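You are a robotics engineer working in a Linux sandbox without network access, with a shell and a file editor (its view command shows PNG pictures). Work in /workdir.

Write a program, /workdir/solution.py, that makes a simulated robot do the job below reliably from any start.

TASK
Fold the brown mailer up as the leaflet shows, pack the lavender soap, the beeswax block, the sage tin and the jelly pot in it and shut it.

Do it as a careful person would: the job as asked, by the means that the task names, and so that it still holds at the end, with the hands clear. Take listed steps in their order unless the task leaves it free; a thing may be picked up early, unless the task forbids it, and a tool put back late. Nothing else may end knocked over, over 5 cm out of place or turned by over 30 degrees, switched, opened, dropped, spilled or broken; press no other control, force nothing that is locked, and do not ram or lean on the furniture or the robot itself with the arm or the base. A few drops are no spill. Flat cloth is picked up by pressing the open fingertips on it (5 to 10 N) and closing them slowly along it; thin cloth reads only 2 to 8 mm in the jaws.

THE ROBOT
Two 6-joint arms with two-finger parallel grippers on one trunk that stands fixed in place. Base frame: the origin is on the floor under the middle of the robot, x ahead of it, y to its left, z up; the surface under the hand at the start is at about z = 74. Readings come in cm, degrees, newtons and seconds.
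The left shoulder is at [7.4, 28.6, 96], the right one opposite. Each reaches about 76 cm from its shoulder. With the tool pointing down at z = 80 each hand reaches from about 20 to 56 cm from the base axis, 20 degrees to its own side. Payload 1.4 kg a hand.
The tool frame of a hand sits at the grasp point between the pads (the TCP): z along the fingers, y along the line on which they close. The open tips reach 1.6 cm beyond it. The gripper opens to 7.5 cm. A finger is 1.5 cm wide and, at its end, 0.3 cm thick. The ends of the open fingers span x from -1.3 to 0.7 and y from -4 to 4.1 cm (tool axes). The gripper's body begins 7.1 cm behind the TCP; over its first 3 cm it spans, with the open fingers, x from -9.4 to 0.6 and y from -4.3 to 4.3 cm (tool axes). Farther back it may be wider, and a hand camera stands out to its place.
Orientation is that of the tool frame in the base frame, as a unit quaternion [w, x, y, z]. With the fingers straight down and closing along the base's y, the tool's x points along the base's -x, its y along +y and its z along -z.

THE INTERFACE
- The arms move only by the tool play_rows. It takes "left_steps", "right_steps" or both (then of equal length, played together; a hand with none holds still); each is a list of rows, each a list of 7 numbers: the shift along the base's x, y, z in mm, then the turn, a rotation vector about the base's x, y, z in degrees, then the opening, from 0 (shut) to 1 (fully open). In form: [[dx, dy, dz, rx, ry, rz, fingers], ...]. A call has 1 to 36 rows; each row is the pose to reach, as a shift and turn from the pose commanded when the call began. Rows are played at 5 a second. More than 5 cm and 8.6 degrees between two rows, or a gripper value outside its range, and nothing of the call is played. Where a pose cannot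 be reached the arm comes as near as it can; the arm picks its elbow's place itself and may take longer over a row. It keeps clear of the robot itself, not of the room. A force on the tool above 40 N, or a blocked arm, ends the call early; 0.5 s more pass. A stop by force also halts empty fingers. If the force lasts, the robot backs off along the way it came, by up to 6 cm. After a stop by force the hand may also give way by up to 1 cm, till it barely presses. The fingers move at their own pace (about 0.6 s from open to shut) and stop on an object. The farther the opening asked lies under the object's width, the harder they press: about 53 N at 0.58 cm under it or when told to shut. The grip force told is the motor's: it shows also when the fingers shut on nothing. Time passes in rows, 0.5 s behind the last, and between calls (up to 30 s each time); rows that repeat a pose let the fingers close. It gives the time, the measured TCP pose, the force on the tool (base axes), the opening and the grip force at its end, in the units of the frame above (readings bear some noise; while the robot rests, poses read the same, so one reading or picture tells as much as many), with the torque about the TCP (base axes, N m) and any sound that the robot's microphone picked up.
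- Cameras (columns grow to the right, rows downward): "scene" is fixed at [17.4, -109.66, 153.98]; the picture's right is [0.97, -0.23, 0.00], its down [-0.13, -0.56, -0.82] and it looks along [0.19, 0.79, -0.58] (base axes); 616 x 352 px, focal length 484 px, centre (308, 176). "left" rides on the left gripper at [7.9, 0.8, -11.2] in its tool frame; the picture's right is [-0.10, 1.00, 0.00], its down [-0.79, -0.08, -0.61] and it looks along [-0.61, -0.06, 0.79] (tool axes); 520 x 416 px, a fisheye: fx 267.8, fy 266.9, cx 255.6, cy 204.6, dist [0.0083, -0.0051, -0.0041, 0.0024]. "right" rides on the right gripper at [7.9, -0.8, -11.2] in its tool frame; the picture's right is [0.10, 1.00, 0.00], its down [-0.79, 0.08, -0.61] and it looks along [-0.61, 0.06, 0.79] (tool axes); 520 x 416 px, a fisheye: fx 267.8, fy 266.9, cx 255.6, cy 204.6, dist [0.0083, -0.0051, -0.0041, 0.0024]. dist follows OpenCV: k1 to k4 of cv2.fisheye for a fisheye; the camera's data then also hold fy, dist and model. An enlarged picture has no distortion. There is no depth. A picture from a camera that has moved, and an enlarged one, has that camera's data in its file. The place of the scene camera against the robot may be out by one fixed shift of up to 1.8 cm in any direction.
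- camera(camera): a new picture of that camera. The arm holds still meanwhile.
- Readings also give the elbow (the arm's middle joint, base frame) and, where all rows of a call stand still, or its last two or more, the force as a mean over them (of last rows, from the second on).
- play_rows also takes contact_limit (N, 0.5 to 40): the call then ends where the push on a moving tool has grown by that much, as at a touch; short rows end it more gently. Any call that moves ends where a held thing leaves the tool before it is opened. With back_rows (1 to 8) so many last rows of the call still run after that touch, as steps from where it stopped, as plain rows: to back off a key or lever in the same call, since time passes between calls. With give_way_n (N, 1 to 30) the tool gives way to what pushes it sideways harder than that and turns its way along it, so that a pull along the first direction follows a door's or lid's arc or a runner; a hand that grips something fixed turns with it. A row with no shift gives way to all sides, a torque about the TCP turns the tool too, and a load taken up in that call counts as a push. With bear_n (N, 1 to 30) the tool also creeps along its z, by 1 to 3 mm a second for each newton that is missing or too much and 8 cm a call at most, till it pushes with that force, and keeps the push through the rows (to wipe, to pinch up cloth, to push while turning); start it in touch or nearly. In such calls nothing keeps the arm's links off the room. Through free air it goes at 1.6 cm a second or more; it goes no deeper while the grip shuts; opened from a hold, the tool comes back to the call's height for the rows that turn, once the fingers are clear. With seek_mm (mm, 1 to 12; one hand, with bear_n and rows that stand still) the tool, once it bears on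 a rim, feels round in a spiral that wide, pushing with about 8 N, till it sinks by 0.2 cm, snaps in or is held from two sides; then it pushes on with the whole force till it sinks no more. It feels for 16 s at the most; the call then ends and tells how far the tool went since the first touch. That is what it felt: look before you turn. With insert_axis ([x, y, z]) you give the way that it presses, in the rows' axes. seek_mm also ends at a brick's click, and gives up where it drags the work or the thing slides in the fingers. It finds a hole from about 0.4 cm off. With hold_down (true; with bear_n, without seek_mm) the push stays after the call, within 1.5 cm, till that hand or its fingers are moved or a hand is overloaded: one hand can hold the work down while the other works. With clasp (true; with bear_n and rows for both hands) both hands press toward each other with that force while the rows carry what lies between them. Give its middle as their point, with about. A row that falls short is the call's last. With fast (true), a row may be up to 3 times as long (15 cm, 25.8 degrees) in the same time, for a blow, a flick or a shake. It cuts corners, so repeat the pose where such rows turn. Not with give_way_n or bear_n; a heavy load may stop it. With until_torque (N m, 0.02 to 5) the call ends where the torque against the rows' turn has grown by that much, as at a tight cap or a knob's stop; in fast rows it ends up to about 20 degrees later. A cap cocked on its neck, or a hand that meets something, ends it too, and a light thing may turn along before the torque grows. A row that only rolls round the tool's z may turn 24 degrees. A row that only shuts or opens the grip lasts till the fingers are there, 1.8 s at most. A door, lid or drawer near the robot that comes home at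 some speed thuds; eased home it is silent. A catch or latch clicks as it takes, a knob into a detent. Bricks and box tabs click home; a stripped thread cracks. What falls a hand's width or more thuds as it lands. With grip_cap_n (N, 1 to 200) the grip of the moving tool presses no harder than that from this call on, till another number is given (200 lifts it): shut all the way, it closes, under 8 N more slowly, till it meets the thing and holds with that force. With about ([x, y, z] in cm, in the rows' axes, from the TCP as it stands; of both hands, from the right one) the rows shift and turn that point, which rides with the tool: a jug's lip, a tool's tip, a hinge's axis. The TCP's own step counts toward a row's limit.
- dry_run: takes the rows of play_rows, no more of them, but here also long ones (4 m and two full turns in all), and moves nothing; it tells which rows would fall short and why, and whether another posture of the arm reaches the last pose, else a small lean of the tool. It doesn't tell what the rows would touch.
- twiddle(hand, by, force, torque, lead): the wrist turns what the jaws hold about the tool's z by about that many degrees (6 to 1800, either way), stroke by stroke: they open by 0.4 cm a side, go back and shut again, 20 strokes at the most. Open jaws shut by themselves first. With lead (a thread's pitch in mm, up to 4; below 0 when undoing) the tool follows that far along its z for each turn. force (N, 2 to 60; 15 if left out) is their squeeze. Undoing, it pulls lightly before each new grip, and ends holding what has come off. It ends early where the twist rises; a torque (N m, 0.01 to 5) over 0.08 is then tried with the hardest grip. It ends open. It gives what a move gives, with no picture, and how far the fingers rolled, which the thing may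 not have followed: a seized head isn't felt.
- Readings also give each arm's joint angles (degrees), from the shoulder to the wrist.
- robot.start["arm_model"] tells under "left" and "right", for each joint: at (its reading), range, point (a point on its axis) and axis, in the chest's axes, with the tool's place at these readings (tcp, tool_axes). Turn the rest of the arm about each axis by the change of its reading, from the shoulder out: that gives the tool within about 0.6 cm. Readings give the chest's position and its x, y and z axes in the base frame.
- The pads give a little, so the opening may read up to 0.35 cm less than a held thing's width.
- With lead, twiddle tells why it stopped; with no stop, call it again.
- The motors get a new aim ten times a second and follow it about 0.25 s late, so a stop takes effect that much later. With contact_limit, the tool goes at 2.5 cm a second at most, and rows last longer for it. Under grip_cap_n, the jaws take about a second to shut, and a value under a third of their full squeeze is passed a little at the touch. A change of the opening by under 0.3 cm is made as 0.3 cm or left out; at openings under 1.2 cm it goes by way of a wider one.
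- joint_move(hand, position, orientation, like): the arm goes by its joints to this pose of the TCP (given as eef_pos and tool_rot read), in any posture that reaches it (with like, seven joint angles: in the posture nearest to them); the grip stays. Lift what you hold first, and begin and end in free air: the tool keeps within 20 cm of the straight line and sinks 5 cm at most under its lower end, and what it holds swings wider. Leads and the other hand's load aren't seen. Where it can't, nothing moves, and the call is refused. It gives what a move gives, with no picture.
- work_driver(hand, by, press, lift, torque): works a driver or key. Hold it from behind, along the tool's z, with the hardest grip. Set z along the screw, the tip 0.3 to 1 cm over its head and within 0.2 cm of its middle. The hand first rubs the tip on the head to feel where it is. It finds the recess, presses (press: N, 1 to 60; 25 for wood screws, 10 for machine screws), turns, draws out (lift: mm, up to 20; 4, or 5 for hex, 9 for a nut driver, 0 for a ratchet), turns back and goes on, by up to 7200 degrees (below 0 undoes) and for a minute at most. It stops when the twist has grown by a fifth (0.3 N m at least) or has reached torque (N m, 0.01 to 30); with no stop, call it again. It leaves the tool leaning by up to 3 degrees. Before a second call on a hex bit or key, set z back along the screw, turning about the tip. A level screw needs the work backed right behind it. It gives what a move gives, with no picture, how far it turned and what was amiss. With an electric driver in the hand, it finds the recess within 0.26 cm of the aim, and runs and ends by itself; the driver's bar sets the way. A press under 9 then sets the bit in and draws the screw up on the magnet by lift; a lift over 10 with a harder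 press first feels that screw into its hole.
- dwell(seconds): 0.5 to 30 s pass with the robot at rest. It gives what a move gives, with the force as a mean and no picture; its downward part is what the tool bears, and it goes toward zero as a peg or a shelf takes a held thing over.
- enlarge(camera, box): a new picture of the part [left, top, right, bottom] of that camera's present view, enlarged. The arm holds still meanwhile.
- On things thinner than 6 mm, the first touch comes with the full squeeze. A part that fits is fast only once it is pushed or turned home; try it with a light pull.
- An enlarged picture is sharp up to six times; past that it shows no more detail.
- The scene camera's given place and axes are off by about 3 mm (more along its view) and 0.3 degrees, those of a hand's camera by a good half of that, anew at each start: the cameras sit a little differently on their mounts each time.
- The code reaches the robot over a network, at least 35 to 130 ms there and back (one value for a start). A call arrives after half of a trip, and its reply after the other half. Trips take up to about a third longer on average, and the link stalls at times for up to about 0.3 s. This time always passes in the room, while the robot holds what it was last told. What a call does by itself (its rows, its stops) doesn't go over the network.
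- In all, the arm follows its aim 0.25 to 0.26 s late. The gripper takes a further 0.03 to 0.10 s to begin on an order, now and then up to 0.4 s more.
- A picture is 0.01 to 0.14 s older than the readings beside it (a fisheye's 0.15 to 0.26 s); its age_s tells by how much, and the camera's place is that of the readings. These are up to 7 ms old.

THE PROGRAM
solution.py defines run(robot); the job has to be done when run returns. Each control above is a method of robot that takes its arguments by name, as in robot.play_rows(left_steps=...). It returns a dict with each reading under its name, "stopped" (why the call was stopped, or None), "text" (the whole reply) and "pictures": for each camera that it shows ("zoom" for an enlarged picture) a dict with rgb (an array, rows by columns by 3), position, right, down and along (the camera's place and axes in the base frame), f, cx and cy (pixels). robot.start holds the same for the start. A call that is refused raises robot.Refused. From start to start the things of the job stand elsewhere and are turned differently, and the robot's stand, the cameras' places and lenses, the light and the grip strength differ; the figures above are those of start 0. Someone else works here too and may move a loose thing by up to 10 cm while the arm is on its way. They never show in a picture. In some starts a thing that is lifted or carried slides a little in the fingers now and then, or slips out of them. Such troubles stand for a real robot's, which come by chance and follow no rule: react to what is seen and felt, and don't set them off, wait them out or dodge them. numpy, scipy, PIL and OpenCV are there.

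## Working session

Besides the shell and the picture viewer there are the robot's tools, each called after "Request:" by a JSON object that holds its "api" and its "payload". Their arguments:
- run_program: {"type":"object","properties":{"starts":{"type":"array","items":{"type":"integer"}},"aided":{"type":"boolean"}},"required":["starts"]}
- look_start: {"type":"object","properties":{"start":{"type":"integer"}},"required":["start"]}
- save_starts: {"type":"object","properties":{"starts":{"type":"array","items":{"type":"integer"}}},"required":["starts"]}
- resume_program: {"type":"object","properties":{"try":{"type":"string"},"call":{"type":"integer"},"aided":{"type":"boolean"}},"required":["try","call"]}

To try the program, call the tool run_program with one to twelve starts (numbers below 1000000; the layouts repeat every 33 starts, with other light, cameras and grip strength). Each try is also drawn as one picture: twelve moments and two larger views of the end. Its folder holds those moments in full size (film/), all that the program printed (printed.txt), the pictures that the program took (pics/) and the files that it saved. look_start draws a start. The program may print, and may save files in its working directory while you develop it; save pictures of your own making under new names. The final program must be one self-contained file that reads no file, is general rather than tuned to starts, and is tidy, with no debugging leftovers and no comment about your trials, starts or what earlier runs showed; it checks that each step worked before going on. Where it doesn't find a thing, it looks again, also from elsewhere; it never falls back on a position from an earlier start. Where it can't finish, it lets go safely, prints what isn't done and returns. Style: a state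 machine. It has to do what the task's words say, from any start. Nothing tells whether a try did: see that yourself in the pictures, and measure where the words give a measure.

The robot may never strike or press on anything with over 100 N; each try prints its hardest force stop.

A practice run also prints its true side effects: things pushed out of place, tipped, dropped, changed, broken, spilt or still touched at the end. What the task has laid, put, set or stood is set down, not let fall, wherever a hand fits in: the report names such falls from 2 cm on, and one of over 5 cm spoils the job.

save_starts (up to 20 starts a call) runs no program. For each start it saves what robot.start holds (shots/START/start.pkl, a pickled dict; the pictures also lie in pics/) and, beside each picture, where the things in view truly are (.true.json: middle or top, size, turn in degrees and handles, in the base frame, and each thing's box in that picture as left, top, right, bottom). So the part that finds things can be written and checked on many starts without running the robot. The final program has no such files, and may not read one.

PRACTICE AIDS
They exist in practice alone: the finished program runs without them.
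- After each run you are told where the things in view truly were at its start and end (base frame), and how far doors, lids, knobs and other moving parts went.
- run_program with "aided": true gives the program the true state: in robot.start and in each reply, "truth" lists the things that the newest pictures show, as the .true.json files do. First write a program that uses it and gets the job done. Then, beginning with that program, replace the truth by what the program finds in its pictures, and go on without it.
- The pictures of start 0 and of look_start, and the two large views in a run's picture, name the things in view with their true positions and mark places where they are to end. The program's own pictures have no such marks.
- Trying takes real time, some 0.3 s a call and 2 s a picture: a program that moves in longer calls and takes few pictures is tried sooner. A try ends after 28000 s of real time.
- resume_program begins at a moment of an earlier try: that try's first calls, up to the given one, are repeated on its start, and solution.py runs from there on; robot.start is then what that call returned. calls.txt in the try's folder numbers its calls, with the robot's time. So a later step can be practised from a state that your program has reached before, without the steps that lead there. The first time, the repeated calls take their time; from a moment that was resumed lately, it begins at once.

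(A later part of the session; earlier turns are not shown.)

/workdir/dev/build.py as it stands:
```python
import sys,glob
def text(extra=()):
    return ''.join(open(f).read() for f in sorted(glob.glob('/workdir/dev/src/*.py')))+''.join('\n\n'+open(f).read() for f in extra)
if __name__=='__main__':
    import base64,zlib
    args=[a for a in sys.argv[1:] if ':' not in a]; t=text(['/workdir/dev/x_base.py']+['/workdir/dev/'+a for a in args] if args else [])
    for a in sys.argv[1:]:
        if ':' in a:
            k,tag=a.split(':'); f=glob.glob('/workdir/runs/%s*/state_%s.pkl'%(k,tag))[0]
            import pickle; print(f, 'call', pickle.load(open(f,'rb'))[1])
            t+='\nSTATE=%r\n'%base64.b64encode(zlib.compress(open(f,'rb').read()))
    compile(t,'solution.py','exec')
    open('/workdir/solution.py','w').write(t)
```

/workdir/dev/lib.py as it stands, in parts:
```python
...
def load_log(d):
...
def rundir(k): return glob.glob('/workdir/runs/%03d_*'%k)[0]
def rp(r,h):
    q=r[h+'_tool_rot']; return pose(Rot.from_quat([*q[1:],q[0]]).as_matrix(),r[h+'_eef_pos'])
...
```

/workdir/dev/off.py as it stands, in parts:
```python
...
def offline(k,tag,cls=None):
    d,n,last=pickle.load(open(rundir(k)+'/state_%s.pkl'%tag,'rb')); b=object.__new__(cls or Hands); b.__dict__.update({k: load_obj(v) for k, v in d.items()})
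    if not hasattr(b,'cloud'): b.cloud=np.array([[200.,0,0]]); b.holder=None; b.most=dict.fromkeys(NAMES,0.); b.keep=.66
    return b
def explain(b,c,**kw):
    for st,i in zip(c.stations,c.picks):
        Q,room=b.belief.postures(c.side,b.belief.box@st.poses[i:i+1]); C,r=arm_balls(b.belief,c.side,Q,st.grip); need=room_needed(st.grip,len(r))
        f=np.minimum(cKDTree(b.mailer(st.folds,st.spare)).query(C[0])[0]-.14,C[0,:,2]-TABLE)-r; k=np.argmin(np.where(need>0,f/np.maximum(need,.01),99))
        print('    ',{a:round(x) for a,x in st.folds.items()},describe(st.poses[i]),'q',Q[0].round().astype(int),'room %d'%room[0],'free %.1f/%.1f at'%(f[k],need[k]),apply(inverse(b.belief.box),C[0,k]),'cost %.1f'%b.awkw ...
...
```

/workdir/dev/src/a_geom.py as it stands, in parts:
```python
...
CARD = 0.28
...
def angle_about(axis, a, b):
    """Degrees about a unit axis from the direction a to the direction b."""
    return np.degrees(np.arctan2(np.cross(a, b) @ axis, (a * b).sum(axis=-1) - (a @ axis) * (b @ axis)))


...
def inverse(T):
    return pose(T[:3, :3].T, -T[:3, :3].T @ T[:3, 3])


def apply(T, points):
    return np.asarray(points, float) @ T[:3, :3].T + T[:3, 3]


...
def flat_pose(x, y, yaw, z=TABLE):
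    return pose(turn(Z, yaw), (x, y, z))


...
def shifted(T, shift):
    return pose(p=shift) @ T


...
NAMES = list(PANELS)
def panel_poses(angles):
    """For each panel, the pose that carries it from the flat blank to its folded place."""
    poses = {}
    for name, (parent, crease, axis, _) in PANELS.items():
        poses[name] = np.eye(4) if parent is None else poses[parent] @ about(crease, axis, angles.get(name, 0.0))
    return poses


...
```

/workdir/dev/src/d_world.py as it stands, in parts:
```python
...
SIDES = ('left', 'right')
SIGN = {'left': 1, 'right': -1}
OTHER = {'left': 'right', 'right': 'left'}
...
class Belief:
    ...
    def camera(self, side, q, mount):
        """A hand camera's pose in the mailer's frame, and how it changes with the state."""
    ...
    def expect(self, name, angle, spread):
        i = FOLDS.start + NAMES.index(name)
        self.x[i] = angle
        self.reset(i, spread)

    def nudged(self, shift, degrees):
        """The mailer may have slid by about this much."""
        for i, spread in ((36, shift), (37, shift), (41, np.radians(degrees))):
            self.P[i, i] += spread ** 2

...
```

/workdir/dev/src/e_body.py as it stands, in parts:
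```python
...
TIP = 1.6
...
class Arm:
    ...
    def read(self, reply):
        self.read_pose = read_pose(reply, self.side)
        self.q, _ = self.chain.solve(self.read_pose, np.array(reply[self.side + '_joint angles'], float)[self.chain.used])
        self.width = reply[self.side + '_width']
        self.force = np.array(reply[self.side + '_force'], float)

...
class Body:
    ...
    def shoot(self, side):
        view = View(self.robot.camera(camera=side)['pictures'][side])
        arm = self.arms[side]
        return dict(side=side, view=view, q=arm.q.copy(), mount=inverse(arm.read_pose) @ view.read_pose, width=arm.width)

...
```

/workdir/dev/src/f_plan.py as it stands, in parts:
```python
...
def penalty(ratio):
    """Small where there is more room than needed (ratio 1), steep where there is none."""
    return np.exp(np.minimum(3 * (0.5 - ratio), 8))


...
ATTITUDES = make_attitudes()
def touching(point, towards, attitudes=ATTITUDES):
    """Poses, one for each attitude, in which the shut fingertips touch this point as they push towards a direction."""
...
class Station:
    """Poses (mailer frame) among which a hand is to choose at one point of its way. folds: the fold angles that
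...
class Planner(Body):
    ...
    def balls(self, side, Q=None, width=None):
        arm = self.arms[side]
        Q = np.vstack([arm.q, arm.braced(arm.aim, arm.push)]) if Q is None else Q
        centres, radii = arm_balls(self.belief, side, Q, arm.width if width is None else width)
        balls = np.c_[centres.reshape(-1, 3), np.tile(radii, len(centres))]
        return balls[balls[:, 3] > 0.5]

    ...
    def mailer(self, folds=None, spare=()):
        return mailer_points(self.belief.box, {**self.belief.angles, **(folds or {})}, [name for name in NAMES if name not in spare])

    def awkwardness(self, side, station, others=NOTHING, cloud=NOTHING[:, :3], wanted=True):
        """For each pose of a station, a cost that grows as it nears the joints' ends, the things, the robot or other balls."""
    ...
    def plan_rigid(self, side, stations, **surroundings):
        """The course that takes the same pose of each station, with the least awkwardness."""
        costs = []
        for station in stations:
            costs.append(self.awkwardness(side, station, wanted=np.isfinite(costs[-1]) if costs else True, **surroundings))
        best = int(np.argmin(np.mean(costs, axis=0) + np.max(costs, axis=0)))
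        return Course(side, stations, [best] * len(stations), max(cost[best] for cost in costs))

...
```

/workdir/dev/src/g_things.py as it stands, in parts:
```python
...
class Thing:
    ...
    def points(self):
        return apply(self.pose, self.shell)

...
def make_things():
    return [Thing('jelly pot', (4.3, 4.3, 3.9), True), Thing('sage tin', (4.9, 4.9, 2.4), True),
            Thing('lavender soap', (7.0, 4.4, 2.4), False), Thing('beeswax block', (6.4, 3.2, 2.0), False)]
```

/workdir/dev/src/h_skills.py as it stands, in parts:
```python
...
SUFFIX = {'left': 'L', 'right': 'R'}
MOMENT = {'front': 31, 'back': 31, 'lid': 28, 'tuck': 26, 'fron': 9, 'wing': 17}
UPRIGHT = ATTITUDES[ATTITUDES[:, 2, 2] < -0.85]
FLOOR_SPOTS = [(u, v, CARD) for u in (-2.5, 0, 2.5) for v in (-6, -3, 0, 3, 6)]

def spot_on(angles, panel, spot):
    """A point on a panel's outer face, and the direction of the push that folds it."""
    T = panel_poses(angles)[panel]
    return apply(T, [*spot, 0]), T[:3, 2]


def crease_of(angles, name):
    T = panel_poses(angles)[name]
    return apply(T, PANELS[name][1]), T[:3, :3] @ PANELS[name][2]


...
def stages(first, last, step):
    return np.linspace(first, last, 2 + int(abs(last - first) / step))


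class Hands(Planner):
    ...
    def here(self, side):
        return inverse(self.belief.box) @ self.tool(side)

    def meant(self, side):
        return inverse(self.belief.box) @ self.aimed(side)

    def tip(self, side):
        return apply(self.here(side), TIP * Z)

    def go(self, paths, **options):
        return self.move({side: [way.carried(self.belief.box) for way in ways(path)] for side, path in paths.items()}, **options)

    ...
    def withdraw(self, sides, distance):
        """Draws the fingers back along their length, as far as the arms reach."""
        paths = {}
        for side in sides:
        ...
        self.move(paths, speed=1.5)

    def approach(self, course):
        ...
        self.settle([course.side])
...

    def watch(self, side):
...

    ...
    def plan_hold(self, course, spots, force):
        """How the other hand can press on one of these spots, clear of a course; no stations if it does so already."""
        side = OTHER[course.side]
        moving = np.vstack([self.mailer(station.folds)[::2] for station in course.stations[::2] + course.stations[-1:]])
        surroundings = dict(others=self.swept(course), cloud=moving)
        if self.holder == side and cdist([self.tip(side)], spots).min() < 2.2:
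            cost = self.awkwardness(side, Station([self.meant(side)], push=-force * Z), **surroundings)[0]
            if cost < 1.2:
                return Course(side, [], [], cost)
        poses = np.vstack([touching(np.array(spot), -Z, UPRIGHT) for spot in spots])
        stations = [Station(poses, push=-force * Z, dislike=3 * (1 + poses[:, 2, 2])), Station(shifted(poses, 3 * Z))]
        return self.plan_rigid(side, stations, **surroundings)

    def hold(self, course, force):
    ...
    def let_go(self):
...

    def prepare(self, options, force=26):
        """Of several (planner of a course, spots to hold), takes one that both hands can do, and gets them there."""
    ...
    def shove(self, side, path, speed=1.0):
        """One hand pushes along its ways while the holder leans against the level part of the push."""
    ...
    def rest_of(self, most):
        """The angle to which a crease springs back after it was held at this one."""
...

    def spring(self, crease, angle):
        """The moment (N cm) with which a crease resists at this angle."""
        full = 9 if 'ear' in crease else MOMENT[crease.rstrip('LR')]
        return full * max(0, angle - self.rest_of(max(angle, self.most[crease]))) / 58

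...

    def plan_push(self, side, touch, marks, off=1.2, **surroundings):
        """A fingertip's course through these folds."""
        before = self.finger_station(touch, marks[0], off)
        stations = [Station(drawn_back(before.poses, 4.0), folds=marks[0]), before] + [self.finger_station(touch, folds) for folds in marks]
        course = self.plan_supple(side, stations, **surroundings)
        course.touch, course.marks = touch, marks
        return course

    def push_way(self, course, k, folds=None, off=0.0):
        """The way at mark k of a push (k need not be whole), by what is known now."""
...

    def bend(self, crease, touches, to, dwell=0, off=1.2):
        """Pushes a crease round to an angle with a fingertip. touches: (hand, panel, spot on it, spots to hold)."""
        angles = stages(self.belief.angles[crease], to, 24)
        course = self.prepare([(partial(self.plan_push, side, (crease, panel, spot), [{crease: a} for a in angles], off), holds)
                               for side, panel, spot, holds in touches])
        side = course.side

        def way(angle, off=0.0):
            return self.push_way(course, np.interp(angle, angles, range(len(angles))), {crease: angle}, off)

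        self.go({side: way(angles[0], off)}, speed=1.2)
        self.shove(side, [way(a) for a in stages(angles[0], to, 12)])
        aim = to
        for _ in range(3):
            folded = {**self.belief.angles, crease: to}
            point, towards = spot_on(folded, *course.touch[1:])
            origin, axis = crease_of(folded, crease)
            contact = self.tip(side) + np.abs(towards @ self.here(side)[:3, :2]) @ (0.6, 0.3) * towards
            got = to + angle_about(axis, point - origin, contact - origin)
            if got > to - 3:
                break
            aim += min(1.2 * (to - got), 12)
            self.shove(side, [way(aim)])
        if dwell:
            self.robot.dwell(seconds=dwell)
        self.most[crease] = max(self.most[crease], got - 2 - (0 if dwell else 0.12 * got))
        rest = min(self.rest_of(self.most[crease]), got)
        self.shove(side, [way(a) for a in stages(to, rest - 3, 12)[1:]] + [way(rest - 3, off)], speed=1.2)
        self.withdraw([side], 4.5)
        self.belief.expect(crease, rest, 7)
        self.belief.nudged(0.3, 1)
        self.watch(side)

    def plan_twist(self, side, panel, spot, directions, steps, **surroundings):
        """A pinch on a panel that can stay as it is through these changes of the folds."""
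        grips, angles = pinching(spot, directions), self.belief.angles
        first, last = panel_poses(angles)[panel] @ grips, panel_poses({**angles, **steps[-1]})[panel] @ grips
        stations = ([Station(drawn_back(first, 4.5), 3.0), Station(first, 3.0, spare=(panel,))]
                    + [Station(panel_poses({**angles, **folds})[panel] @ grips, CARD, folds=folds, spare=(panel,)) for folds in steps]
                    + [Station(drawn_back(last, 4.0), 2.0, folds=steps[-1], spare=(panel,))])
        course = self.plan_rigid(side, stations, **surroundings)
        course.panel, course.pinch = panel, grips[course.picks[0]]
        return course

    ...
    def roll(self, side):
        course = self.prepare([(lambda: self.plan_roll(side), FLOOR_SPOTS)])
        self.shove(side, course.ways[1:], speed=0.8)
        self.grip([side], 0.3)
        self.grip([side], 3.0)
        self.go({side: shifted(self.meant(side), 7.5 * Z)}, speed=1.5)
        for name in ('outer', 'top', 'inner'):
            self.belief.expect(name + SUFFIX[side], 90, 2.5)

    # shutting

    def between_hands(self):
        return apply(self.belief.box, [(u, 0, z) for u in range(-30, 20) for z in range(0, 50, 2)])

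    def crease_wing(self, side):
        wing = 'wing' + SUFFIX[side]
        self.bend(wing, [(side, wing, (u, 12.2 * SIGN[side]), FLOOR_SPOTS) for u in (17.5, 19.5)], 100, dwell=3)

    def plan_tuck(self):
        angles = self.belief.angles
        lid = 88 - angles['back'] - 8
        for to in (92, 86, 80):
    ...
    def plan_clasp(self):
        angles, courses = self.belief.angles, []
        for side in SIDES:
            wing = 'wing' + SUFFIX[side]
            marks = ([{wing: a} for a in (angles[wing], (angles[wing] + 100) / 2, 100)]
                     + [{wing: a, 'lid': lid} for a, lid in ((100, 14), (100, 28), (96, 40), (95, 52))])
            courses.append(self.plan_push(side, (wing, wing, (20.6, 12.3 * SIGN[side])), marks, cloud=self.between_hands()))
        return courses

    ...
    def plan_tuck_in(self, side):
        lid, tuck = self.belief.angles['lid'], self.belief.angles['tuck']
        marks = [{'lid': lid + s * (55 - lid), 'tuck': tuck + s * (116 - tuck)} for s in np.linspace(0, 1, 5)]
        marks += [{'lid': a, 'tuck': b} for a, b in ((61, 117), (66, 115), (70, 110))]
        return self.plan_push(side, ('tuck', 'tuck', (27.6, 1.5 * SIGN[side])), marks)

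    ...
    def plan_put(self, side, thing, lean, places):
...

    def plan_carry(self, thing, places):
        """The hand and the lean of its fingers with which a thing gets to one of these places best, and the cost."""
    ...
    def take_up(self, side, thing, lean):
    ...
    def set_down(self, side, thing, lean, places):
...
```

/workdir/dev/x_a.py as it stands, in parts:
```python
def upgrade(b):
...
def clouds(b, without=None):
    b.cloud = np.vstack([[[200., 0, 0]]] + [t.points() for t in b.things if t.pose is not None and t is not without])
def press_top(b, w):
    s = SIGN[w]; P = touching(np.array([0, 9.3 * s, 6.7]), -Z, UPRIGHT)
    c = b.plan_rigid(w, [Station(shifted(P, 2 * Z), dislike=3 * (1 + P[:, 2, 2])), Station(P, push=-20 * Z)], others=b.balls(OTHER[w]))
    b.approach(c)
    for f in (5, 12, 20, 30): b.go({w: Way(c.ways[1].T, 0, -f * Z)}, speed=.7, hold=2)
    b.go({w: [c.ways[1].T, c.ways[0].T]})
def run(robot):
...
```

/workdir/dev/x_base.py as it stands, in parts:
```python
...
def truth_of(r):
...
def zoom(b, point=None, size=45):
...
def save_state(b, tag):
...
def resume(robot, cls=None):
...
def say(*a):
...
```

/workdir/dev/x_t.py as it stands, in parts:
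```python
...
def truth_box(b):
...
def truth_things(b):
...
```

```bash
cd /workdir/dev; cat > t.py <<'EOF'
from off import *
L=load_log(rundir(59)); b=offline(58,'c'); Bi=inverse(b.belief.box); print(b.arms['left'].push, b.belief.box[:3,3])
for e in L:
    r=e['r']
    if 'left_eef_pos' in r:
        m,a=truth_of(r); print(e['n'],e['name'],len(e['kw'].get('left_steps',[])),apply(Bi@rp(r,'left'),TIP*Z),r['left_force'],r['left_width'],m and (m['centre'],m['yaw']+90,m['tilt']))
EOF
python3 t.py; cat old/x_e30.py | tail -20
```

```text
[ -0.  -0. -24.] [44.3  0.1 74. ]
0 start 0 [-3.9  3.8  0.6] [2.1, -1.9, 21.7] 0.0 ([44.3, 0.3, 74.1], 6.0, 0)
420 play_rows 0 [-3.8  3.8  0.6] [1.6, -2.1, 21.9] 0.0 ([44.3, 0.3, 74.1], 6.0, 0)
421 play_rows 0 [-3.8  3.8  0.6] [1.0, -1.1, 21.1] 0.0 ([44.3, 0.3, 74.1], 6.0, 0)
423 play_rows 0 [-3.8  3.8  0.6] [2.1, -2.1, 20.1] 0.0 ([44.3, 0.3, 74.1], 6.0, 0)
424 play_rows 0 [-3.8  3.8  0.6] [2.1, -1.2, 19.8] 0.0 ([44.3, 0.3, 74.1], 6.0, 0)
425 play_rows 0 [-3.8  3.8  0.6] [3.3, -1.8, 19.8] 0.0 ([44.3, 0.3, 74.1], 6.0, 0)
426 play_rows 0 [-3.8  3.8  0.6] [2.2, -2.5, 19.4] 0.0 ([44.3, 0.3, 74.1], 6.0, 0)
427 play_rows 0 [-3.9  3.8  0.6] [1.5, -2.3, 22.4] 0.0 ([44.3, 0.3, 74.1], 6.0, 0)
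428 play_rows 0 [-3.9  3.8  0.6] [2.1, -1.8, 21.5] 0.0 ([44.3, 0.3, 74.1], 6.0, 0)
429 play_rows 0 [-3.9  3.8  0.6] [1.6, -2.1, 21.5] 0.0 ([44.3, 0.3, 74.1], 6.0, 0)
430 play_rows 0 [-3.9  3.8  0.6] [2.0, -2.0, 22.1] 0.0 ([44.3, 0.3, 74.1], 6.0, 0)
431 play_rows 0 [-3.9  3.8  0.6] [1.3, -2.3, 22.2] 0.0 ([44.3, 0.3, 74.1], 6.0, 0)
433 play_rows 0 [-3.9  3.8  0.6] [1.4, -2.4, 21.5] 0.0 ([44.3, 0.3, 74.1], 6.0, 0)
434 play_rows 13 [-4.3  3.7  0.6] [0.8, -0.5, 21.4] 0.0 ([43.5, 0.1, 74.1], 1.0, 0)
435 play_rows 1 [-4.3  3.7  0.6] [1.1, -0.2, 21.6] 0.0 ([43.5, 0.1, 74.1], 1.0, 0)
436 dwell 0 [-4.3  3.7  0.6] [1.2, 0.5, 21.9] 0.0 ([43.5, 0.1, 74.1], 1.0, 0)
437 play_rows 8 [-4.3  3.9  0.6] [1.6, -0.7, 21.3] 0.0 ([43.2, 0.0, 74.1], -1.0, 0)
438 play_rows 0 [-4.3  3.9  0.6] [1.5, -2.2, 21.9] 0.0 ([43.2, 0.0, 74.1], -1.0, 0)
def run(robot):
    b = resume(robot); truth_box(b); w, o, s, S = 'right', 'left', -1, 'R'
    let_go(b, w, 3); trav(b, w, hand([-4, -22, 14], dirn(0, 30), -Y))
    hold_at(b, o, -1.5, 4.5, s, 24, du=14, dv=22, cam=-95, look=True); truth_box(b)
    bend(b, w, o, 'frontearR', 'frontearR', (-8.2, -13.5), 150, 8, dwell=15); truth_box(b)
    bend(b, w, o, 'backearR', 'backearR', (8.2, -13.5), 143, 8, dwell=15); truth_box(b)
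    raise_flap(b, w, s, 80); truth_box(b)
    save_state(b, 'a')
    bend(b, w, o, 'front', 'front', (-10.5, -5.5), 96, 30, 143, back_to=70); truth_box(b)
    trav(b, w, lid_way(s, 62, 150, v=17)); b.settle([w]); go(b, {w: lid_way(s, 62, 150)})
    go(b, {w: [lid_way(s, p, 150) for p in (75, 90, 100)]}, speed=1); tell(b, 'back', w)
    go(b, {w: [lid_way(s, p, 150) for p in (90, 75)] + [lid_way(s, 75, 150, v=18)]}); tell(b, 'back off', w); truth_box(b)
    W = lambda *a, **k: flap_way(S, *a, **k)
    trav(b, w, W(25, 4, 35, 0, 0, r=8)); b.settle([w], .3); b.look(w)
    save_state(b, 'b')
    for row in (((30, 4, 35, 0, 0), (60, 8, 32, 0, 1.5), (88, 18, 28, 0, 3)), ((90, 35, 22, 0, 4), (90, 55, 15, 0, 4.5)), ((90, 72, 8, 3, 5), (90, 88, 0, 6.8, 5)), ((90, 105, 0, 6.2, 5), (90, 120, 0, 5, 5)), ((90, 135, 0, 4.1, 5), (90, 150, 0, 3.1, 4)), ((90, 165, 0, 2.1, 2), (90, 180, 0, .9, 0))):
        shove(b, w, o, [W(*a) for a in row]); tell(b, 'roll %d' % row[-1][1], w); zoom(b)
    go(b, {w: W(90, 180, 0, .3, 0)}, hold=3); tell(b, 'squeezed', w)
    go(b, {w: Way(W(90, 180, 0, .9, 0).T, 3)}, hold=2); let_go(b, w, 8); tell(b, 'open', w); zoom(b); b.shoot(w)
    save_state(b, 'c')
```

```bash
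cd /workdir/dev; cat o2.py; cat > o3.py <<'EOF'
from off import *
b=offline(58,'c'); b.things=make_things()
for wing in (0,90):
  for x in (43.5,40):
    b.belief.box=flat_pose(x,0,0)
    for n in NAMES: b.belief.expect(n,0 if n[:3] in('lid','tuc') else wing if n[:3]=='win' else 89,.2)
    b.cloud=np.array([[200.,0,0]])
    for t,(u,v) in zip(b.things,((2.7,5.1),(-1.9,5.1),(.4,-5.3),(.4,-.2))):
        out=[]
        for side in SIDES:
            for lean in (0,15,25,35,45):
                import io,contextlib
                with contextlib.redirect_stdout(io.StringIO()): c=b.plan_put(side,t,lean,[flat_pose(u,v,0,CARD)])
                out.append('%4.1f'%min(c.cost,99))
            out.append('|')
        print(wing,x,t.name[:9],*out); t.pose=b.belief.box@flat_pose(u,v,0,CARD); b.cloud=np.vstack([b.cloud,t.points()])
EOF
python3 o3.py
```

```text
from off import *
b=offline(58,'c'); b.belief.box=flat_pose(43.5,0,0)
def setA(**k):
    for n,v in k.items(): b.belief.expect(n,v,1)
setA(back=87,front=88,outerL=90,topL=90,innerL=90,outerR=90,topR=90,innerR=90,wingL=52,wingR=52,lid=0,tuck=0)
T={t.name.split()[1]:t for t in make_things()}
import off; off.say=lambda *a:None
def layout(L):
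    cloud=[np.array([[200.,0,0]])]; out=[]
    for n,side,u,v in L:
        t=T[n]; b.cloud=np.vstack(cloud); P=flat_pose(u,v,0,CARD); r=[]
        for lean in (0,15,25,35,45):
            c=b.plan_put(side,t,lean,[P]); r.append('%.1f%s'%(c.cost,describe(c.ways[0].T)))
        print(n,side,u,v,*r); t.pose=b.belief.box@P; cloud.append(t.points())
    print()
layout([('pot','right',2.7,0.6),('tin','left',-1.9,0.6),('soap','right',0.4,-5.3),('block','left',0.4,5.9)])
layout([('pot','right',2.7,-5),('soap','right',0.4,0.7),('block','left',0.4,5.8),('tin','left',-1.9,-5)])
layout([('pot','right',2.7,5),('tin','left',-1.9,5),('soap','right',0.4,-5.2),('block','left',0.4,-.2)])
0 43.5 jelly pot  2.1 12.4  3.0  0.9  0.6 |  3.5  0.8  0.8  1.8  0.6 |
0 43.5 sage tin 29.1  4.3  0.5  1.0  6.1 |  6.2  1.3  0.5  1.0  6.0 |
0 43.5 lavender  99.0 16.4  5.3  0.5  2.0 | 99.0 16.4  4.6  0.5  2.0 |
0 43.5 beeswax b 99.0 31.3  0.5  0.3  0.5 | 99.0  6.4  0.5  0.3  0.5 |
0 40 jelly pot  1.9  7.9  2.1  0.9  0.6 |  3.5  0.8  0.8  1.9  0.6 |
0 40 sage tin 23.8  3.6  0.5  1.0  6.1 |  6.2  1.3  0.5  1.0  6.0 |
0 40 lavender  99.0 16.4  4.6  0.5  2.0 | 99.0 16.4  4.6  0.5  2.0 |
0 40 beeswax b 99.0 18.2  0.5  0.3  0.5 | 99.0  6.4  0.5  0.3  0.5 |
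90 43.5 jelly pot  2.8 12.4 18.8  4.7  0.6 | 26.4 11.1 19.7  4.7  0.6 |
90 43.5 sage tin 28.7  4.3  0.5  1.4  9.5 |  6.2  1.3  0.5  1.0  6.0 |
90 43.5 lavender  99.0 93.6  5.5  0.7  2.0 | 99.0 60.8  5.0  0.7  2.0 |
90 43.5 beeswax b 99.0 31.3  0.5  0.3  0.5 | 99.0  6.4  0.5  0.3  0.5 |
90 40 jelly pot  1.9  7.9 18.8  4.7  0.6 | 26.3 10.7 19.7  4.7  0.6 |
90 40 sage tin 28.8  3.6  0.5  1.4  9.5 |  6.2  1.3  0.5  1.0  6.0 |
90 40 lavender  99.0 93.5  4.9  0.7  2.0 | 99.0 60.8  5.0  0.7  2.0 |
90 40 beeswax b 99.0 18.2  0.5  0.3  0.5 | 99.0  6.4  0.5  0.3  0.5 |
```

```bash
cd /workdir/dev; python3 - <<'EOF'
import re
s=open('src/h_skills.py').read()
s=s.replace('''MOMENT = {'front': 31, 'back': 31, 'lid': 28, 'tuck': 26, 'fron': 9, 'wing': 17}''','''MOMENT = dict(front=31, back=31, lid=28, tuck=26, frontear=9, backear=9, wing=17, outer=20)''')
s=s.replace('''def spot_on(angles, panel, spot):
    """A point on a panel's outer face, and the direction of the push that folds it."""
    T = panel_poses(angles)[panel]
    return apply(T, [*spot, 0]), T[:3, 2]
''','''def spot_on(angles, panel, spot, sense=1):
    """A point on a panel's outer face, and the direction of the push that folds it; with sense -1 the inner face."""
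    T = panel_poses(angles)[panel]
    return apply(T, [*spot, CARD * (sense < 0)]), sense * T[:3, 2]


def tipping(spots, force, way):
    """For each spot that is held down with this force: a cost that grows as a push comes near to tipping or turning the mailer."""
    point, push = apply(way.T, TIP * Z), way.push
    load = force + 1.0 - push[2]
    centre = (force * spots[:, :2] - push[2] * point[:2] + push[:2] * (point[2] - 0.6 * spots[:, 2:])) / load
    turning = np.abs(np.cross(point - spots, push * (1, 1, 0))[:, 2]) / (5 * load)
    return penalty(((6.15, 9.83) - np.abs(centre)).min(axis=1) / 3.5) * (point[2] > 2) + turning ** 2
''')
s=s.replace('''        poses = np.vstack([touching(np.array(spot), -Z, UPRIGHT) for spot in spots])
        stations = [Station(poses, push=-force * Z, dislike=3 * (1 + poses[:, 2, 2])), Station(shifted(poses, 3 * Z))]
''','''        poses = np.vstack([touching(np.array(spot), -Z, UPRIGHT) for spot in spots])
        dislike = 3 * (1 + poses[:, 2, 2]) + np.repeat(unsteady(spots), len(UPRIGHT))
        stations = [Station(poses, push=-force * Z, dislike=dislike), Station(shifted(poses, 3 * Z))]
''')
s=s.replace('''        if self.holder == side and cdist([self.tip(side)], spots).min() < 2.2:
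            cost = self.awkwardness(side, Station([self.meant(side)], push=-force * Z), **surroundings)[0]
''','''
        def unsteady(places):
            places = np.array(places)
            on_floor = (np.abs(places[:, :2]) < (6.15, 9.83)).all(axis=1)
            return on_floor * np.max([tipping(places, force, way) for way in course.ways], axis=0)

        if self.holder == side and cdist([self.tip(side)], spots).min() < 2.2:
            cost = self.awkwardness(side, Station([self.meant(side)], push=-force * Z, dislike=unsteady([self.tip(side)])), **surroundings)[0]
''')
a=s.index('    def spring(self'); b=s.index('    def plan_push(self')
s=s[:a]+'''    def spring(self, crease, angle, sense=1):
        """The moment (N cm) with which a crease resists at this angle."""
        full = MOMENT[crease.rstrip('LR')]
        if sense < 0:
            return full * np.clip((self.belief.angles[crease] - 10 - angle) / 40, 0, 1)
        most = max(angle, self.most[crease])
        rest = self.rest_of(most)
        return full * np.clip((angle - rest) / max(most - rest, 13), 0, 1)

    def finger_station(self, touch, folds, off=0.0, attitudes=ATTITUDES):
        """A fingertip on a spot, or off cm before it. touch: (crease that it works, panel, spot, sense)."""
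        crease, panel, spot, sense = touch
        angles = {**self.belief.angles, **folds}
        point, towards = spot_on(angles, panel, spot, sense)
        origin, axis = crease_of(angles, crease)
        force = 0 if off else self.spring(crease, angles[crease], sense) / np.linalg.norm(np.cross(axis, point - origin))
        askew = np.linalg.norm(np.cross(attitudes[:, :, 2], towards), axis=1)
        return Station(touching(point - off * towards, towards, attitudes), 0, force * towards, folds, dislike=(0.15 + 0.04 * force) * askew)

'''+s[b:]
a=s.index('    def bend(self'); b=s.index('    def plan_twist(self')
s=s[:a]+'''    def bend(self, crease, touches, to, dwell=0, off=1.2):
        """Pushes a crease round to an angle with a fingertip. touches: (hand, panel, spot on it, spots to hold)."""
        first = self.belief.angles[crease]
        angles, sense = stages(first, to, 24), np.sign(to - first)
        course = self.prepare([(partial(self.plan_push, side, (crease, panel, spot, sense), [{crease: a} for a in angles], off), holds)
                               for side, panel, spot, holds in touches])
        side = course.side

        def way(angle, off=0.0):
            return self.push_way(course, np.interp(sense * angle, sense * angles, range(len(angles))), {crease: angle}, off)

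        self.go({side: way(first, off)}, speed=1.2)
        self.shove(side, [way(a) for a in stages(first, to, 12)])
        aim = to
        for _ in range(3):
            folded = {**self.belief.angles, crease: to}
            point, towards = spot_on(folded, *course.touch[1:])
            origin, axis = crease_of(folded, crease)
            contact = self.tip(side) + np.abs(towards @ self.here(side)[:3, :2]) @ (0.6, 0.3) * towards
            got = to + angle_about(axis, point - origin, contact - origin)
            if sense * (to - got) < 3:
                break
            aim += np.clip(1.2 * (to - got), -12, 12)
            self.shove(side, [way(aim)])
        if dwell:
            self.robot.dwell(seconds=dwell)
        if sense > 0:
            self.most[crease] = max(self.most[crease], got - 2 - (0 if dwell else 0.12 * got))
            rest = min(self.rest_of(self.most[crease]), got)
        else:
            rest = got + 0.45 * max(first - 16 - got, 0)
            self.most[crease] = min(self.most[crease], 14 + (rest + 16) / self.keep)
        self.shove(side, [way(a) for a in stages(to, rest - 3 * sense, 12)[1:]] + [way(rest - 3 * sense, off)], speed=1.2)
        self.withdraw([side], 4.5)
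        self.belief.expect(crease, rest, 7)
        self.belief.nudged(0.3, 1)
        self.watch(side)

'''+s[b:]
s=s.replace('''        for name in ('outer', 'top', 'inner'):
            self.belief.expect(name + SUFFIX[side], 90, 2.5)
''','''        for name in ('outer', 'top', 'inner'):
            self.belief.expect(name + SUFFIX[side], 90, 2.5)

    def press_home(self, side):
        """Presses on the top of a rolled wall; tells whether its tabs clicked."""
        poses = touching(np.array([0.7, 9.35 * SIGN[side], 6.7]), -Z, UPRIGHT)
        course = self.plan_rigid(side, [Station(shifted(poses, 2 * Z), dislike=3 * (1 + poses[:, 2, 2])), Station(poses, push=-16 * Z)],
                                 others=self.balls(OTHER[side]))
        above, down = course.ways
        self.approach(course)
        self.go({side: [down.T, down]}, speed=0.7, hold=2)
        clicked = 'click' in self.reply['text']
        self.go({side: [down.T, above]})
        return clicked
''')
s=s.replace('''        self.bend(wing, [(side, wing, (u, 12.2 * SIGN[side]), FLOOR_SPOTS) for u in (17.5, 19.5)], 100, dwell=3)''','''        self.bend(wing, [(hand, wing, (18.2, 13.0 * SIGN[side]), FLOOR_SPOTS) for hand in (side, OTHER[side])], 150, dwell=15)''')
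s=s.replace("(wing, wing, (20.6, 12.3 * SIGN[side]))","(wing, wing, (20.6, 12.3 * SIGN[side]), 1)").replace("('tuck', 'tuck', (27.6, 1.5 * SIGN[side]))","('tuck', 'tuck', (27.6, 1.5 * SIGN[side]), 1)")
open('src/h_skills.py','w').write(s)
EOF
cat > o3.py <<'EOF'
from off import *
b=offline(58,'c'); b.most.update(front=146, back=141, wingL=70, outerL=80)
for n,v in dict(outerR=90,topR=90,innerR=90,back=88,wingL=36).items(): b.belief.expect(n,v,1)
for side,w,to in (('right','wingR',150),('left','wingR',150),('left','wingL',-25)):
    A=stages(b.belief.angles[w],to,24); c=b.plan_push(side,(w,w,(18.2,13*(1 if w[-1]=='L' else -1)),np.sign(to)),[{w:a} for a in A]); explain(b,c)
    if c.cost<3: h=b.plan_hold(c,FLOOR_SPOTS,26)
EOF
python3 o3.py
```

```text
   plan plan_push<<module> r 0.3 1s (58 65 c141) (58 65 c141) [  5.9 -16.1  13.6]
     {'wingR': 2} (58 65 c141) q [ -3  35 119 -30  34  62] room 31 free 9.0/1.2 at [  1.9 -22.5  19.7] cost 0.0
     {'wingR': 2} (58 65 c141) q [  1  41 114 -35  38  66] room 35 free 0.5/0.4 at [  6.4 -15.2  13.7] cost 0.2
     {'wingR': 2} (58 65 c141) q [  1  39 118 -36  37  66] room 35 free 0.9/0.4 at [  5.2 -15.1  13.7] cost 0.2
     {'wingR': 23} (58 65 c141) q [  1  37 122 -39  37  66] room 35 free 1.0/0.4 at [  3.7 -15.1  13.7] cost 0.3
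     {'wingR': 44} (58 65 c141) q [  2  35 126 -42  38  67] room 36 free 1.3/0.4 at [  2.2 -14.4  13.7] cost 0.3
     {'wingR': 65} (58 65 c141) q [  4  34 130 -45  40  68] room 37 free 1.8/0.4 at [  1.  -13.3  13.7] cost 0.3
     {'wingR': 86} (58 65 c141) q [  6  33 132 -48  42  70] room 39 free 2.1/0.4 at [  0.4 -11.7  13.7] cost 0.2
     {'wingR': 108} (58 65 c141) q [  9  34 132 -50  44  72] room 38 free 4.4/0.8 at [ -0.7 -12.3  15.2] cost 0.1
     {'wingR': 129} (58 65 c141) q [ 12  35 130 -50  46  74] room 37 free 4.4/1.0 at [  4.  -13.8  15. ] cost 0.1
     {'wingR': 150} (58 65 c141) q [ 13  36 127 -49  48  75] room 38 free 1.3/0.5 at [ 4.4 -9.2 13.6] cost 0.2
   plan plan_hold<<module> l 0.9 2s (28 -11 c160) (28 -11 c160) [0.  3.  0.6]
   plan plan_push<<module> l 1.4 1s (59 0 c95) (70 0 c93) [  4.3 -13.   14.2]
     {'wingR': 2} (59 0 c95) q [ 61  64  47  29 141 -32] room 36 free 6.9/1.0 at [  0.1 -18.2  18.9] cost 0.0
     {'wingR': 2} (59 0 c95) q [ 58  71  39  27 139 -36] room 37 free 0.2/0.4 at [  5.5 -14.3  14.4] cost 1.4
     {'wingR': 2} (70 0 c93) q [ 60  66  58   3 147 -44] room 30 free 0.7/0.3 at [  5.2 -14.4  13.2] cost 0.1
     {'wingR': 23} (70 0 c93) q [ 61  64  61   3 148 -42] room 29 free 0.4/0.3 at [  3.8 -14.3  13.2] cost 0.2
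     {'wingR': 44} (70 0 c93) q [ 62  61  66   1 149 -41] room 28 free 0.7/0.3 at [  2.5 -13.6  13.2] cost 0.2
     {'wingR': 65} (70 0 c93) q [ 63  58  73  -1 150 -40] room 28 free 0.9/0.4 at [  0.  -10.9  13.7] cost 0.3
     {'wingR': 86} (70 0 c93) q [ 63  55  79  -4 150 -40] room 28 free 1.1/0.4 at [-0.6 -9.5 13.7] cost 0.3
     {'wingR': 108} (70 0 c93) q [ 63  52  85  -8 149 -40] room 28 free 1.6/0.4 at [-0.7 -7.9 13.7] cost 0.3
     {'wingR': 129} (70 0 c93) q [ 61  49  90 -12 148 -42] room 29 free 4.7/1.2 at [-7.  -7.6 12.4] cost 0.3
     {'wingR': 150} (70 0 c93) q [ 59  48  93 -16 147 -45] room 31 free 4.7/1.2 at [-5.9 -6.3 12.4] cost 0.2
   plan plan_hold<<module> r 2982.9 2s (0 20 c-100) (0 20 c-100) [-2.5 -3.   0.5]
   plan plan_push<<module> l 0.2 1s (70 0 c93) (70 0 c93) [-1.3 11.1 13.6]
     {'wingL': 36} (70 0 c93) q [ 54  21 142 -41 143 -50] room 33 free 7.7/1.3 at [-10.8   7.5  14.2] cost 0.0
     {'wingL': 36} (70 0 c93) q [ 49  27 138 -48 138 -55] room 37 free 4.8/1.2 at [-7.2 10.1 12.4] cost 0.1
     {'wingL': 36} (70 0 c93) q [ 46  28 138 -49 136 -57] room 37 free 5.1/1.3 at [-6.1  8.2 12.9] cost 0.1
     {'wingL': 16} (70 0 c93) q [ 43  28 137 -51 134 -59] room 36 free 4.8/1.3 at [-7.7 20.5 15.3] cost 0.1
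     {'wingL': -5} (70 0 c93) q [ 41  30 135 -51 132 -60] room 36 free 4.5/1.3 at [-6.1 20.8 15.3] cost 0.1
     {'wingL': -25} (70 0 c93) q [ 40  31 133 -51 130 -61] room 37 free 1.1/0.5 at [ 5.1 10.1 14.2] cost 0.2
   plan plan_hold<<module> r 1.9 2s (20 0 c180) (20 0 c180) [-2.5 -6.   0.5]
```

```bash
cd /workdir/dev; python3 - <<'EOF'
s=open('src/h_skills.py').read()
s=s.replace('''        askew = np.linalg.norm(np.cross(attitudes[:, :, 2], towards), axis=1)
        return Station(touching(point - off * towards, towards, attitudes), 0, force * towards, folds, dislike=(0.15 + 0.04 * force) * askew)
''','''        facing = attitudes[:, :, 2] @ towards
        dislike = (0.15 + 0.04 * force) * np.sqrt(np.maximum(1 - facing ** 2, 0)) + 6 * np.maximum(0.15 - facing, 0)
        return Station(touching(point - off * towards, towards, attitudes), 0, force * towards, folds, dislike=dislike)
''')
open('src/h_skills.py','w').write(s)
EOF
python3 o3.py | cut -c1-150
```

```text
   plan plan_push<<module> r 0.7 1s (14 59 c115) (-5 59 c106) [  7.5 -16.5  14.2]
     {'wingR': 2} (14 59 c115) q [-4 55 73 51 30 70] room 27 free 9.6/1.3 at [  7.5 -26.9  10.7] cost 0.0
     {'wingR': 2} (-5 59 c106) q [ 0 68 52 71 31 68] room 17 free 1.6/0.4 at [  7.6 -15.7  13.8] cost 0.7
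     {'wingR': 2} (-5 59 c106) q [ 0 65 59 67 31 68] room 21 free 1.1/0.4 at [  6.4 -15.7  13.8] cost 0.7
     {'wingR': 23} (-5 59 c106) q [ 0 61 67 63 31 68] room 24 free 1.4/0.4 at [  4.9 -15.6  13.8] cost 0.3
     {'wingR': 44} (-5 59 c106) q [ 1 57 74 58 30 69] room 28 free 1.8/0.4 at [  3.4 -14.9  13.8] cost 0.2
     {'wingR': 65} (-5 59 c106) q [ 2 54 81 53 30 72] room 28 free 2.2/0.4 at [  2.3 -13.7  13.8] cost 0.2
     {'wingR': 86} (-5 59 c106) q [ 4 52 85 47 30 76] room 27 free 7.5/1.3 at [  2.5 -19.8   8.6] cost 0.2
     {'wingR': 108} (-5 59 c106) q [ 6 51 86 43 30 80] room 27 free 5.6/1.2 at [  5.8 -15.7  16.7] cost 0.2
     {'wingR': 129} (-5 59 c106) q [ 8 51 86 40 30 84] room 27 free 2.6/0.8 at [  4.1 -11.7  15. ] cost 0.2
     {'wingR': 150} (-5 59 c106) q [10 53 82 39 30 87] room 27 free 1.0/0.8 at [  5.2 -10.5  15. ] cost 0.4
   plan plan_hold<<module> l 0.8 2s (28 -11 c160) (28 -11 c160) [0.  3.  0.6]
   plan plan_push<<module> l 6.9 1s (-36 -69 c128) (59 19 c123) [ 9.1 -9.4 13.6]
     {'wingR': 2} (-36 -69 c128) q [ 24  72  32  39  23 -29] room 21 free 1.0/1.3 at [ 9.7  5.4 11.2] cost 0.5
     {'wingR': 2} (-36 -69 c128) q [ 28  74  32  31  25 -22] room 23 free -0.0/1.5 at [ 6.2  6.7 28.2] cost 5.0
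     {'wingR': 2} (58 -65 c70) q [ 45  42 104 -39  86 -28] room 48 free 0.2/0.3 at [  5.8 -12.5  14.1] cost 5.2
     {'wingR': 23} (68 -44 c91) q [ 57  47  93 -29 127 -22] room 51 free 0.3/0.3 at [  3.8 -13.1  14. ] cost 6.9
     {'wingR': 44} (69 26 c116) q [ 62  72  38  34 155   6] room 22 free 0.8/0.4 at [  1.6 -13.4  14.4] cost 4.5
     {'wingR': 65} (59 19 c123) q [ 60  75  25  55 147  14] room 23 free 0.8/0.4 at [  0.2 -11.3  14. ] cost 2.4
     {'wingR': 86} (59 19 c123) q [ 60  65  44  45 147  14] room 31 free 1.1/0.4 at [-0.4 -9.9 14. ] cost 0.5
     {'wingR': 108} (59 19 c123) q [ 60  59  56  38 146  12] room 31 free 1.5/0.4 at [-0.5 -8.2 14. ] cost 0.3
     {'wingR': 129} (59 19 c123) q [ 58  55  64  33 146  10] room 32 free 2.6/0.6 at [-0.3 -7.7 15.8] cost 0.2
     {'wingR': 150} (59 19 c123) q [ 56  53  68  28 145   7] room 33 free 4.3/1.3 at [  1.9 -11.4  21. ] cost 0.2
   plan plan_push<<module> l 0.2 1s (70 0 c93) (70 0 c93) [-1.3 11.1 13.6]
     {'wingL': 36} (70 0 c93) q [ 54  21 142 -41 143 -50] room 33 free 7.7/1.3 at [-10.8   7.5  14.2] cost 0.0
     {'wingL': 36} (70 0 c93) q [ 49  27 138 -48 138 -55] room 37 free 4.8/1.2 at [-7.2 10.1 12.4] cost 0.1
     {'wingL': 36} (70 0 c93) q [ 46  28 138 -49 136 -57] room 37 free 5.1/1.3 at [-6.1  8.2 12.9] cost 0.1
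     {'wingL': 16} (70 0 c93) q [ 43  28 137 -51 134 -59] room 36 free 4.8/1.3 at [-7.7 20.5 15.3] cost 0.1
     {'wingL': -5} (70 0 c93) q [ 41  30 135 -51 132 -60] room 36 free 4.5/1.3 at [-6.1 20.8 15.3] cost 0.1
     {'wingL': -25} (70 0 c93) q [ 40  31 133 -51 130 -61] room 37 free 1.1/0.5 at [ 5.1 10.1 14.2] cost 0.2
   plan plan_hold<<module> r 1.9 2s (20 0 c180) (20 0 c180) [-2.5 -6.   0.5]
```

```bash
cd /workdir/dev; python3 - <<'EOF'
s=open('x_a.py').read()
s=s[:s.index('def press_top')]+'''def run(robot):
    b = resume(robot, Hands); upgrade(b); truth_box(b); truth_things(b); clouds(b)
    say('clicked', b.press_home('right')); truth_box(b)
    b.bend('wingL', [('left', 'wingL', (18.2, 13), FLOOR_SPOTS)], -25); truth_box(b)
    save_state(b, 'a')
    b.roll('left'); zoom(b); say('clicked', b.press_home('left')); truth_box(b)
    save_state(b, 'b')
    for w in SIDES: b.crease_wing(w); truth_box(b); zoom(b)
    save_state(b, 'c')
    b.let_go()
    for t, (u, v) in zip(b.things, ((2.7, 5.1), (-1.9, 5.1), (.4, -5.3), (.4, -.2))):
        b.robot.camera(camera='scene'); truth_things(b); clouds(b, t); P = [flat_pose(u, v, 0, CARD)]
        cost, side, lean = b.plan_carry(t, P); say(t.name, cost, side, lean)
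        b.take_up(side, t, lean); b.shoot(side); b.set_down(side, t, lean, P); b.shoot(side)
    save_state(b, 'd')
'''
open('x_a.py','w').write(s)
EOF
python3 build.py x_t.py x_a.py 058:c
```

```text
/workdir/runs/058_start15/state_c.pkl call 419
```

Request:
{"api": "resume_program", "payload": {"try": "058_start15", "call": 419, "aided": true}}

```text
start 15: the program ran to its end; ended at 1213 s after 185 calls; force stops 0; side effects: none; picture: runs/060_start15/film.png
truly, at the start (base frame, cm): brown mailer middle [34.4, 0.3, 74.1], turned -90.0 degrees; lavender soap middle [55.4, -23.8, 75.2], turned -66.0 degrees; brown mailer inside top [34.8, 0.3, 74.3], turned -90.0 degrees; beeswax block middle [42.8, 37.0, 75.0], turned -31.0 degrees; sage tin middle [64.9, 20.8, 75.2], turned 13.0 degrees; jelly pot middle [63.5, -21.9, 75.9], turned -15.0 degrees; brown mailer left outer wall middle [34.3, 13.3, 74.1], turned to 0.0 degrees (shut 90.0, open 0.0); brown mailer right outer wall middle [34.5, -12.7, 74.1], turned to 0.0 degrees (shut 90.0, open 0.0); brown mailer left wall top middle [34.3, 16.8, 74.1], turned to 0.0 degrees (shut 90.0, open 0.0); brown mailer left front ear middle [25.2, 12.5, 74.1], turned to -0.0 degrees (shut 90.0, open 0.0); brown mailer right wall top middle [34.5, -16.1, 74.1], turned to 0.0 degrees (shut 90.0, open 0.0); brown mailer right front ear middle [25.3, -12.0, 74.1], turned to -0.0 degrees (shut 90.0, open 0.0); brown mailer left inner wall middle [34.3, 20.3, 74.1], turned to 0.0 degrees (shut 90.0, open 0.0); brown mailer right inner wall middle [34.6, -19.6, 74.1], turned to 0.0 degrees (shut 90.0, open 0.0); brown mailer right back ear middle [43.7, -11.8, 74.1], turned to 0.0 degrees (shut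 90.0, open 0.0); brown mailer front wall middle [25.1, 0.3, 74.1], turned to 0.0 degrees (shut 90.0, open 0.0)
truly, at the end (base frame, cm): brown mailer middle [42.7, 0.3, 74.1], turned -92.0 degrees; lavender soap middle [43.2, -5.0, 75.5], turned -1.0 degrees; brown mailer inside top [43.1, 0.3, 74.3], turned -92.0 degrees; beeswax block middle [42.9, 0.4, 75.3], turned -1.0 degrees; sage tin middle [41.0, 5.7, 75.5], turned 24.0 degrees; jelly pot middle [46.1, 5.1, 76.2], turned -5.0 degrees; brown mailer lid middle [48.5, 0.1, 86.4], turned to 1.3 degrees (shut 90.0, open 0.0); brown mailer front wall middle [36.5, 0.5, 77.3], turned to 88.1 degrees (shut 90.0, open 0.0); brown mailer back wall middle [48.8, 0.1, 77.3], turned to 91.2 degrees (shut 90.0, open 0.0); brown mailer left lid wing middle [46.4, 9.0, 86.4], turned to 87.4 degrees (shut 90.0, open 0.0); brown mailer right wall top middle [42.5, -9.2, 80.5], turned to 85.7 degrees (shut 90.0, open 0.0); brown mailer right inner wall middle [42.5, -8.8, 77.4], turned to 93.6 degrees (shut 90.0, open 0.0); brown mailer right outer wall middle [42.5, -9.5, 77.3], turned to 89.6 degrees (shut 90.0, open 0.0); brown mailer left front ear middle [39.5, 9.9, 77.3], turned to 89.1 degrees (shut 90.0, open 0.0); brown mailer left back ear middle [46.3, 9.7, 77.1], turned to 89.0 degrees (shut 90.0, open 0.0); brown mailer right lid wing middle [47.2, -10.7, 86.5], turned to 24.3 degrees (shut 90.0, open 0.0)
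truly, parts that move: brown mailer left outer wall turns from 90 (shut) to 0 (open) degrees: 0 at the start, 0 to 90.4 on the way, 39.8 at the end; brown mailer right outer wall turns from 90 (shut) to 0 (open) degrees: 0 at the start, 0 to 89.7 on the way, 89.6 at the end; brown mailer left wall top turns from 90 (shut) to 0 (open) degrees: 0 at the start, 0 to 93.2 on the way, 52.2 at the end; brown mailer left front ear turns from 90 (shut) to 0 (open) degrees: -0 at the start, -0 to 94.7 on the way, 89.1 at the end; brown mailer right wall top turns from 90 (shut) to 0 (open) degrees: 0 at the start, 0 to 85.9 on the way, 85.7 at the end; brown mailer right front ear turns from 90 (shut) to 0 (open) degrees: -0 at the start, -0 to 89.6 on the way, 89.5 at the end; brown mailer left inner wall turns from 90 (shut) to 0 (open) degrees: 0 at the start, 0 to 109.3 on the way, 67.7 at the end; brown mailer right inner wall turns from 90 (shut) to 0 (open) degrees: 0 at the start, 0 to 103.9 on the way, 93.6 at the end
```

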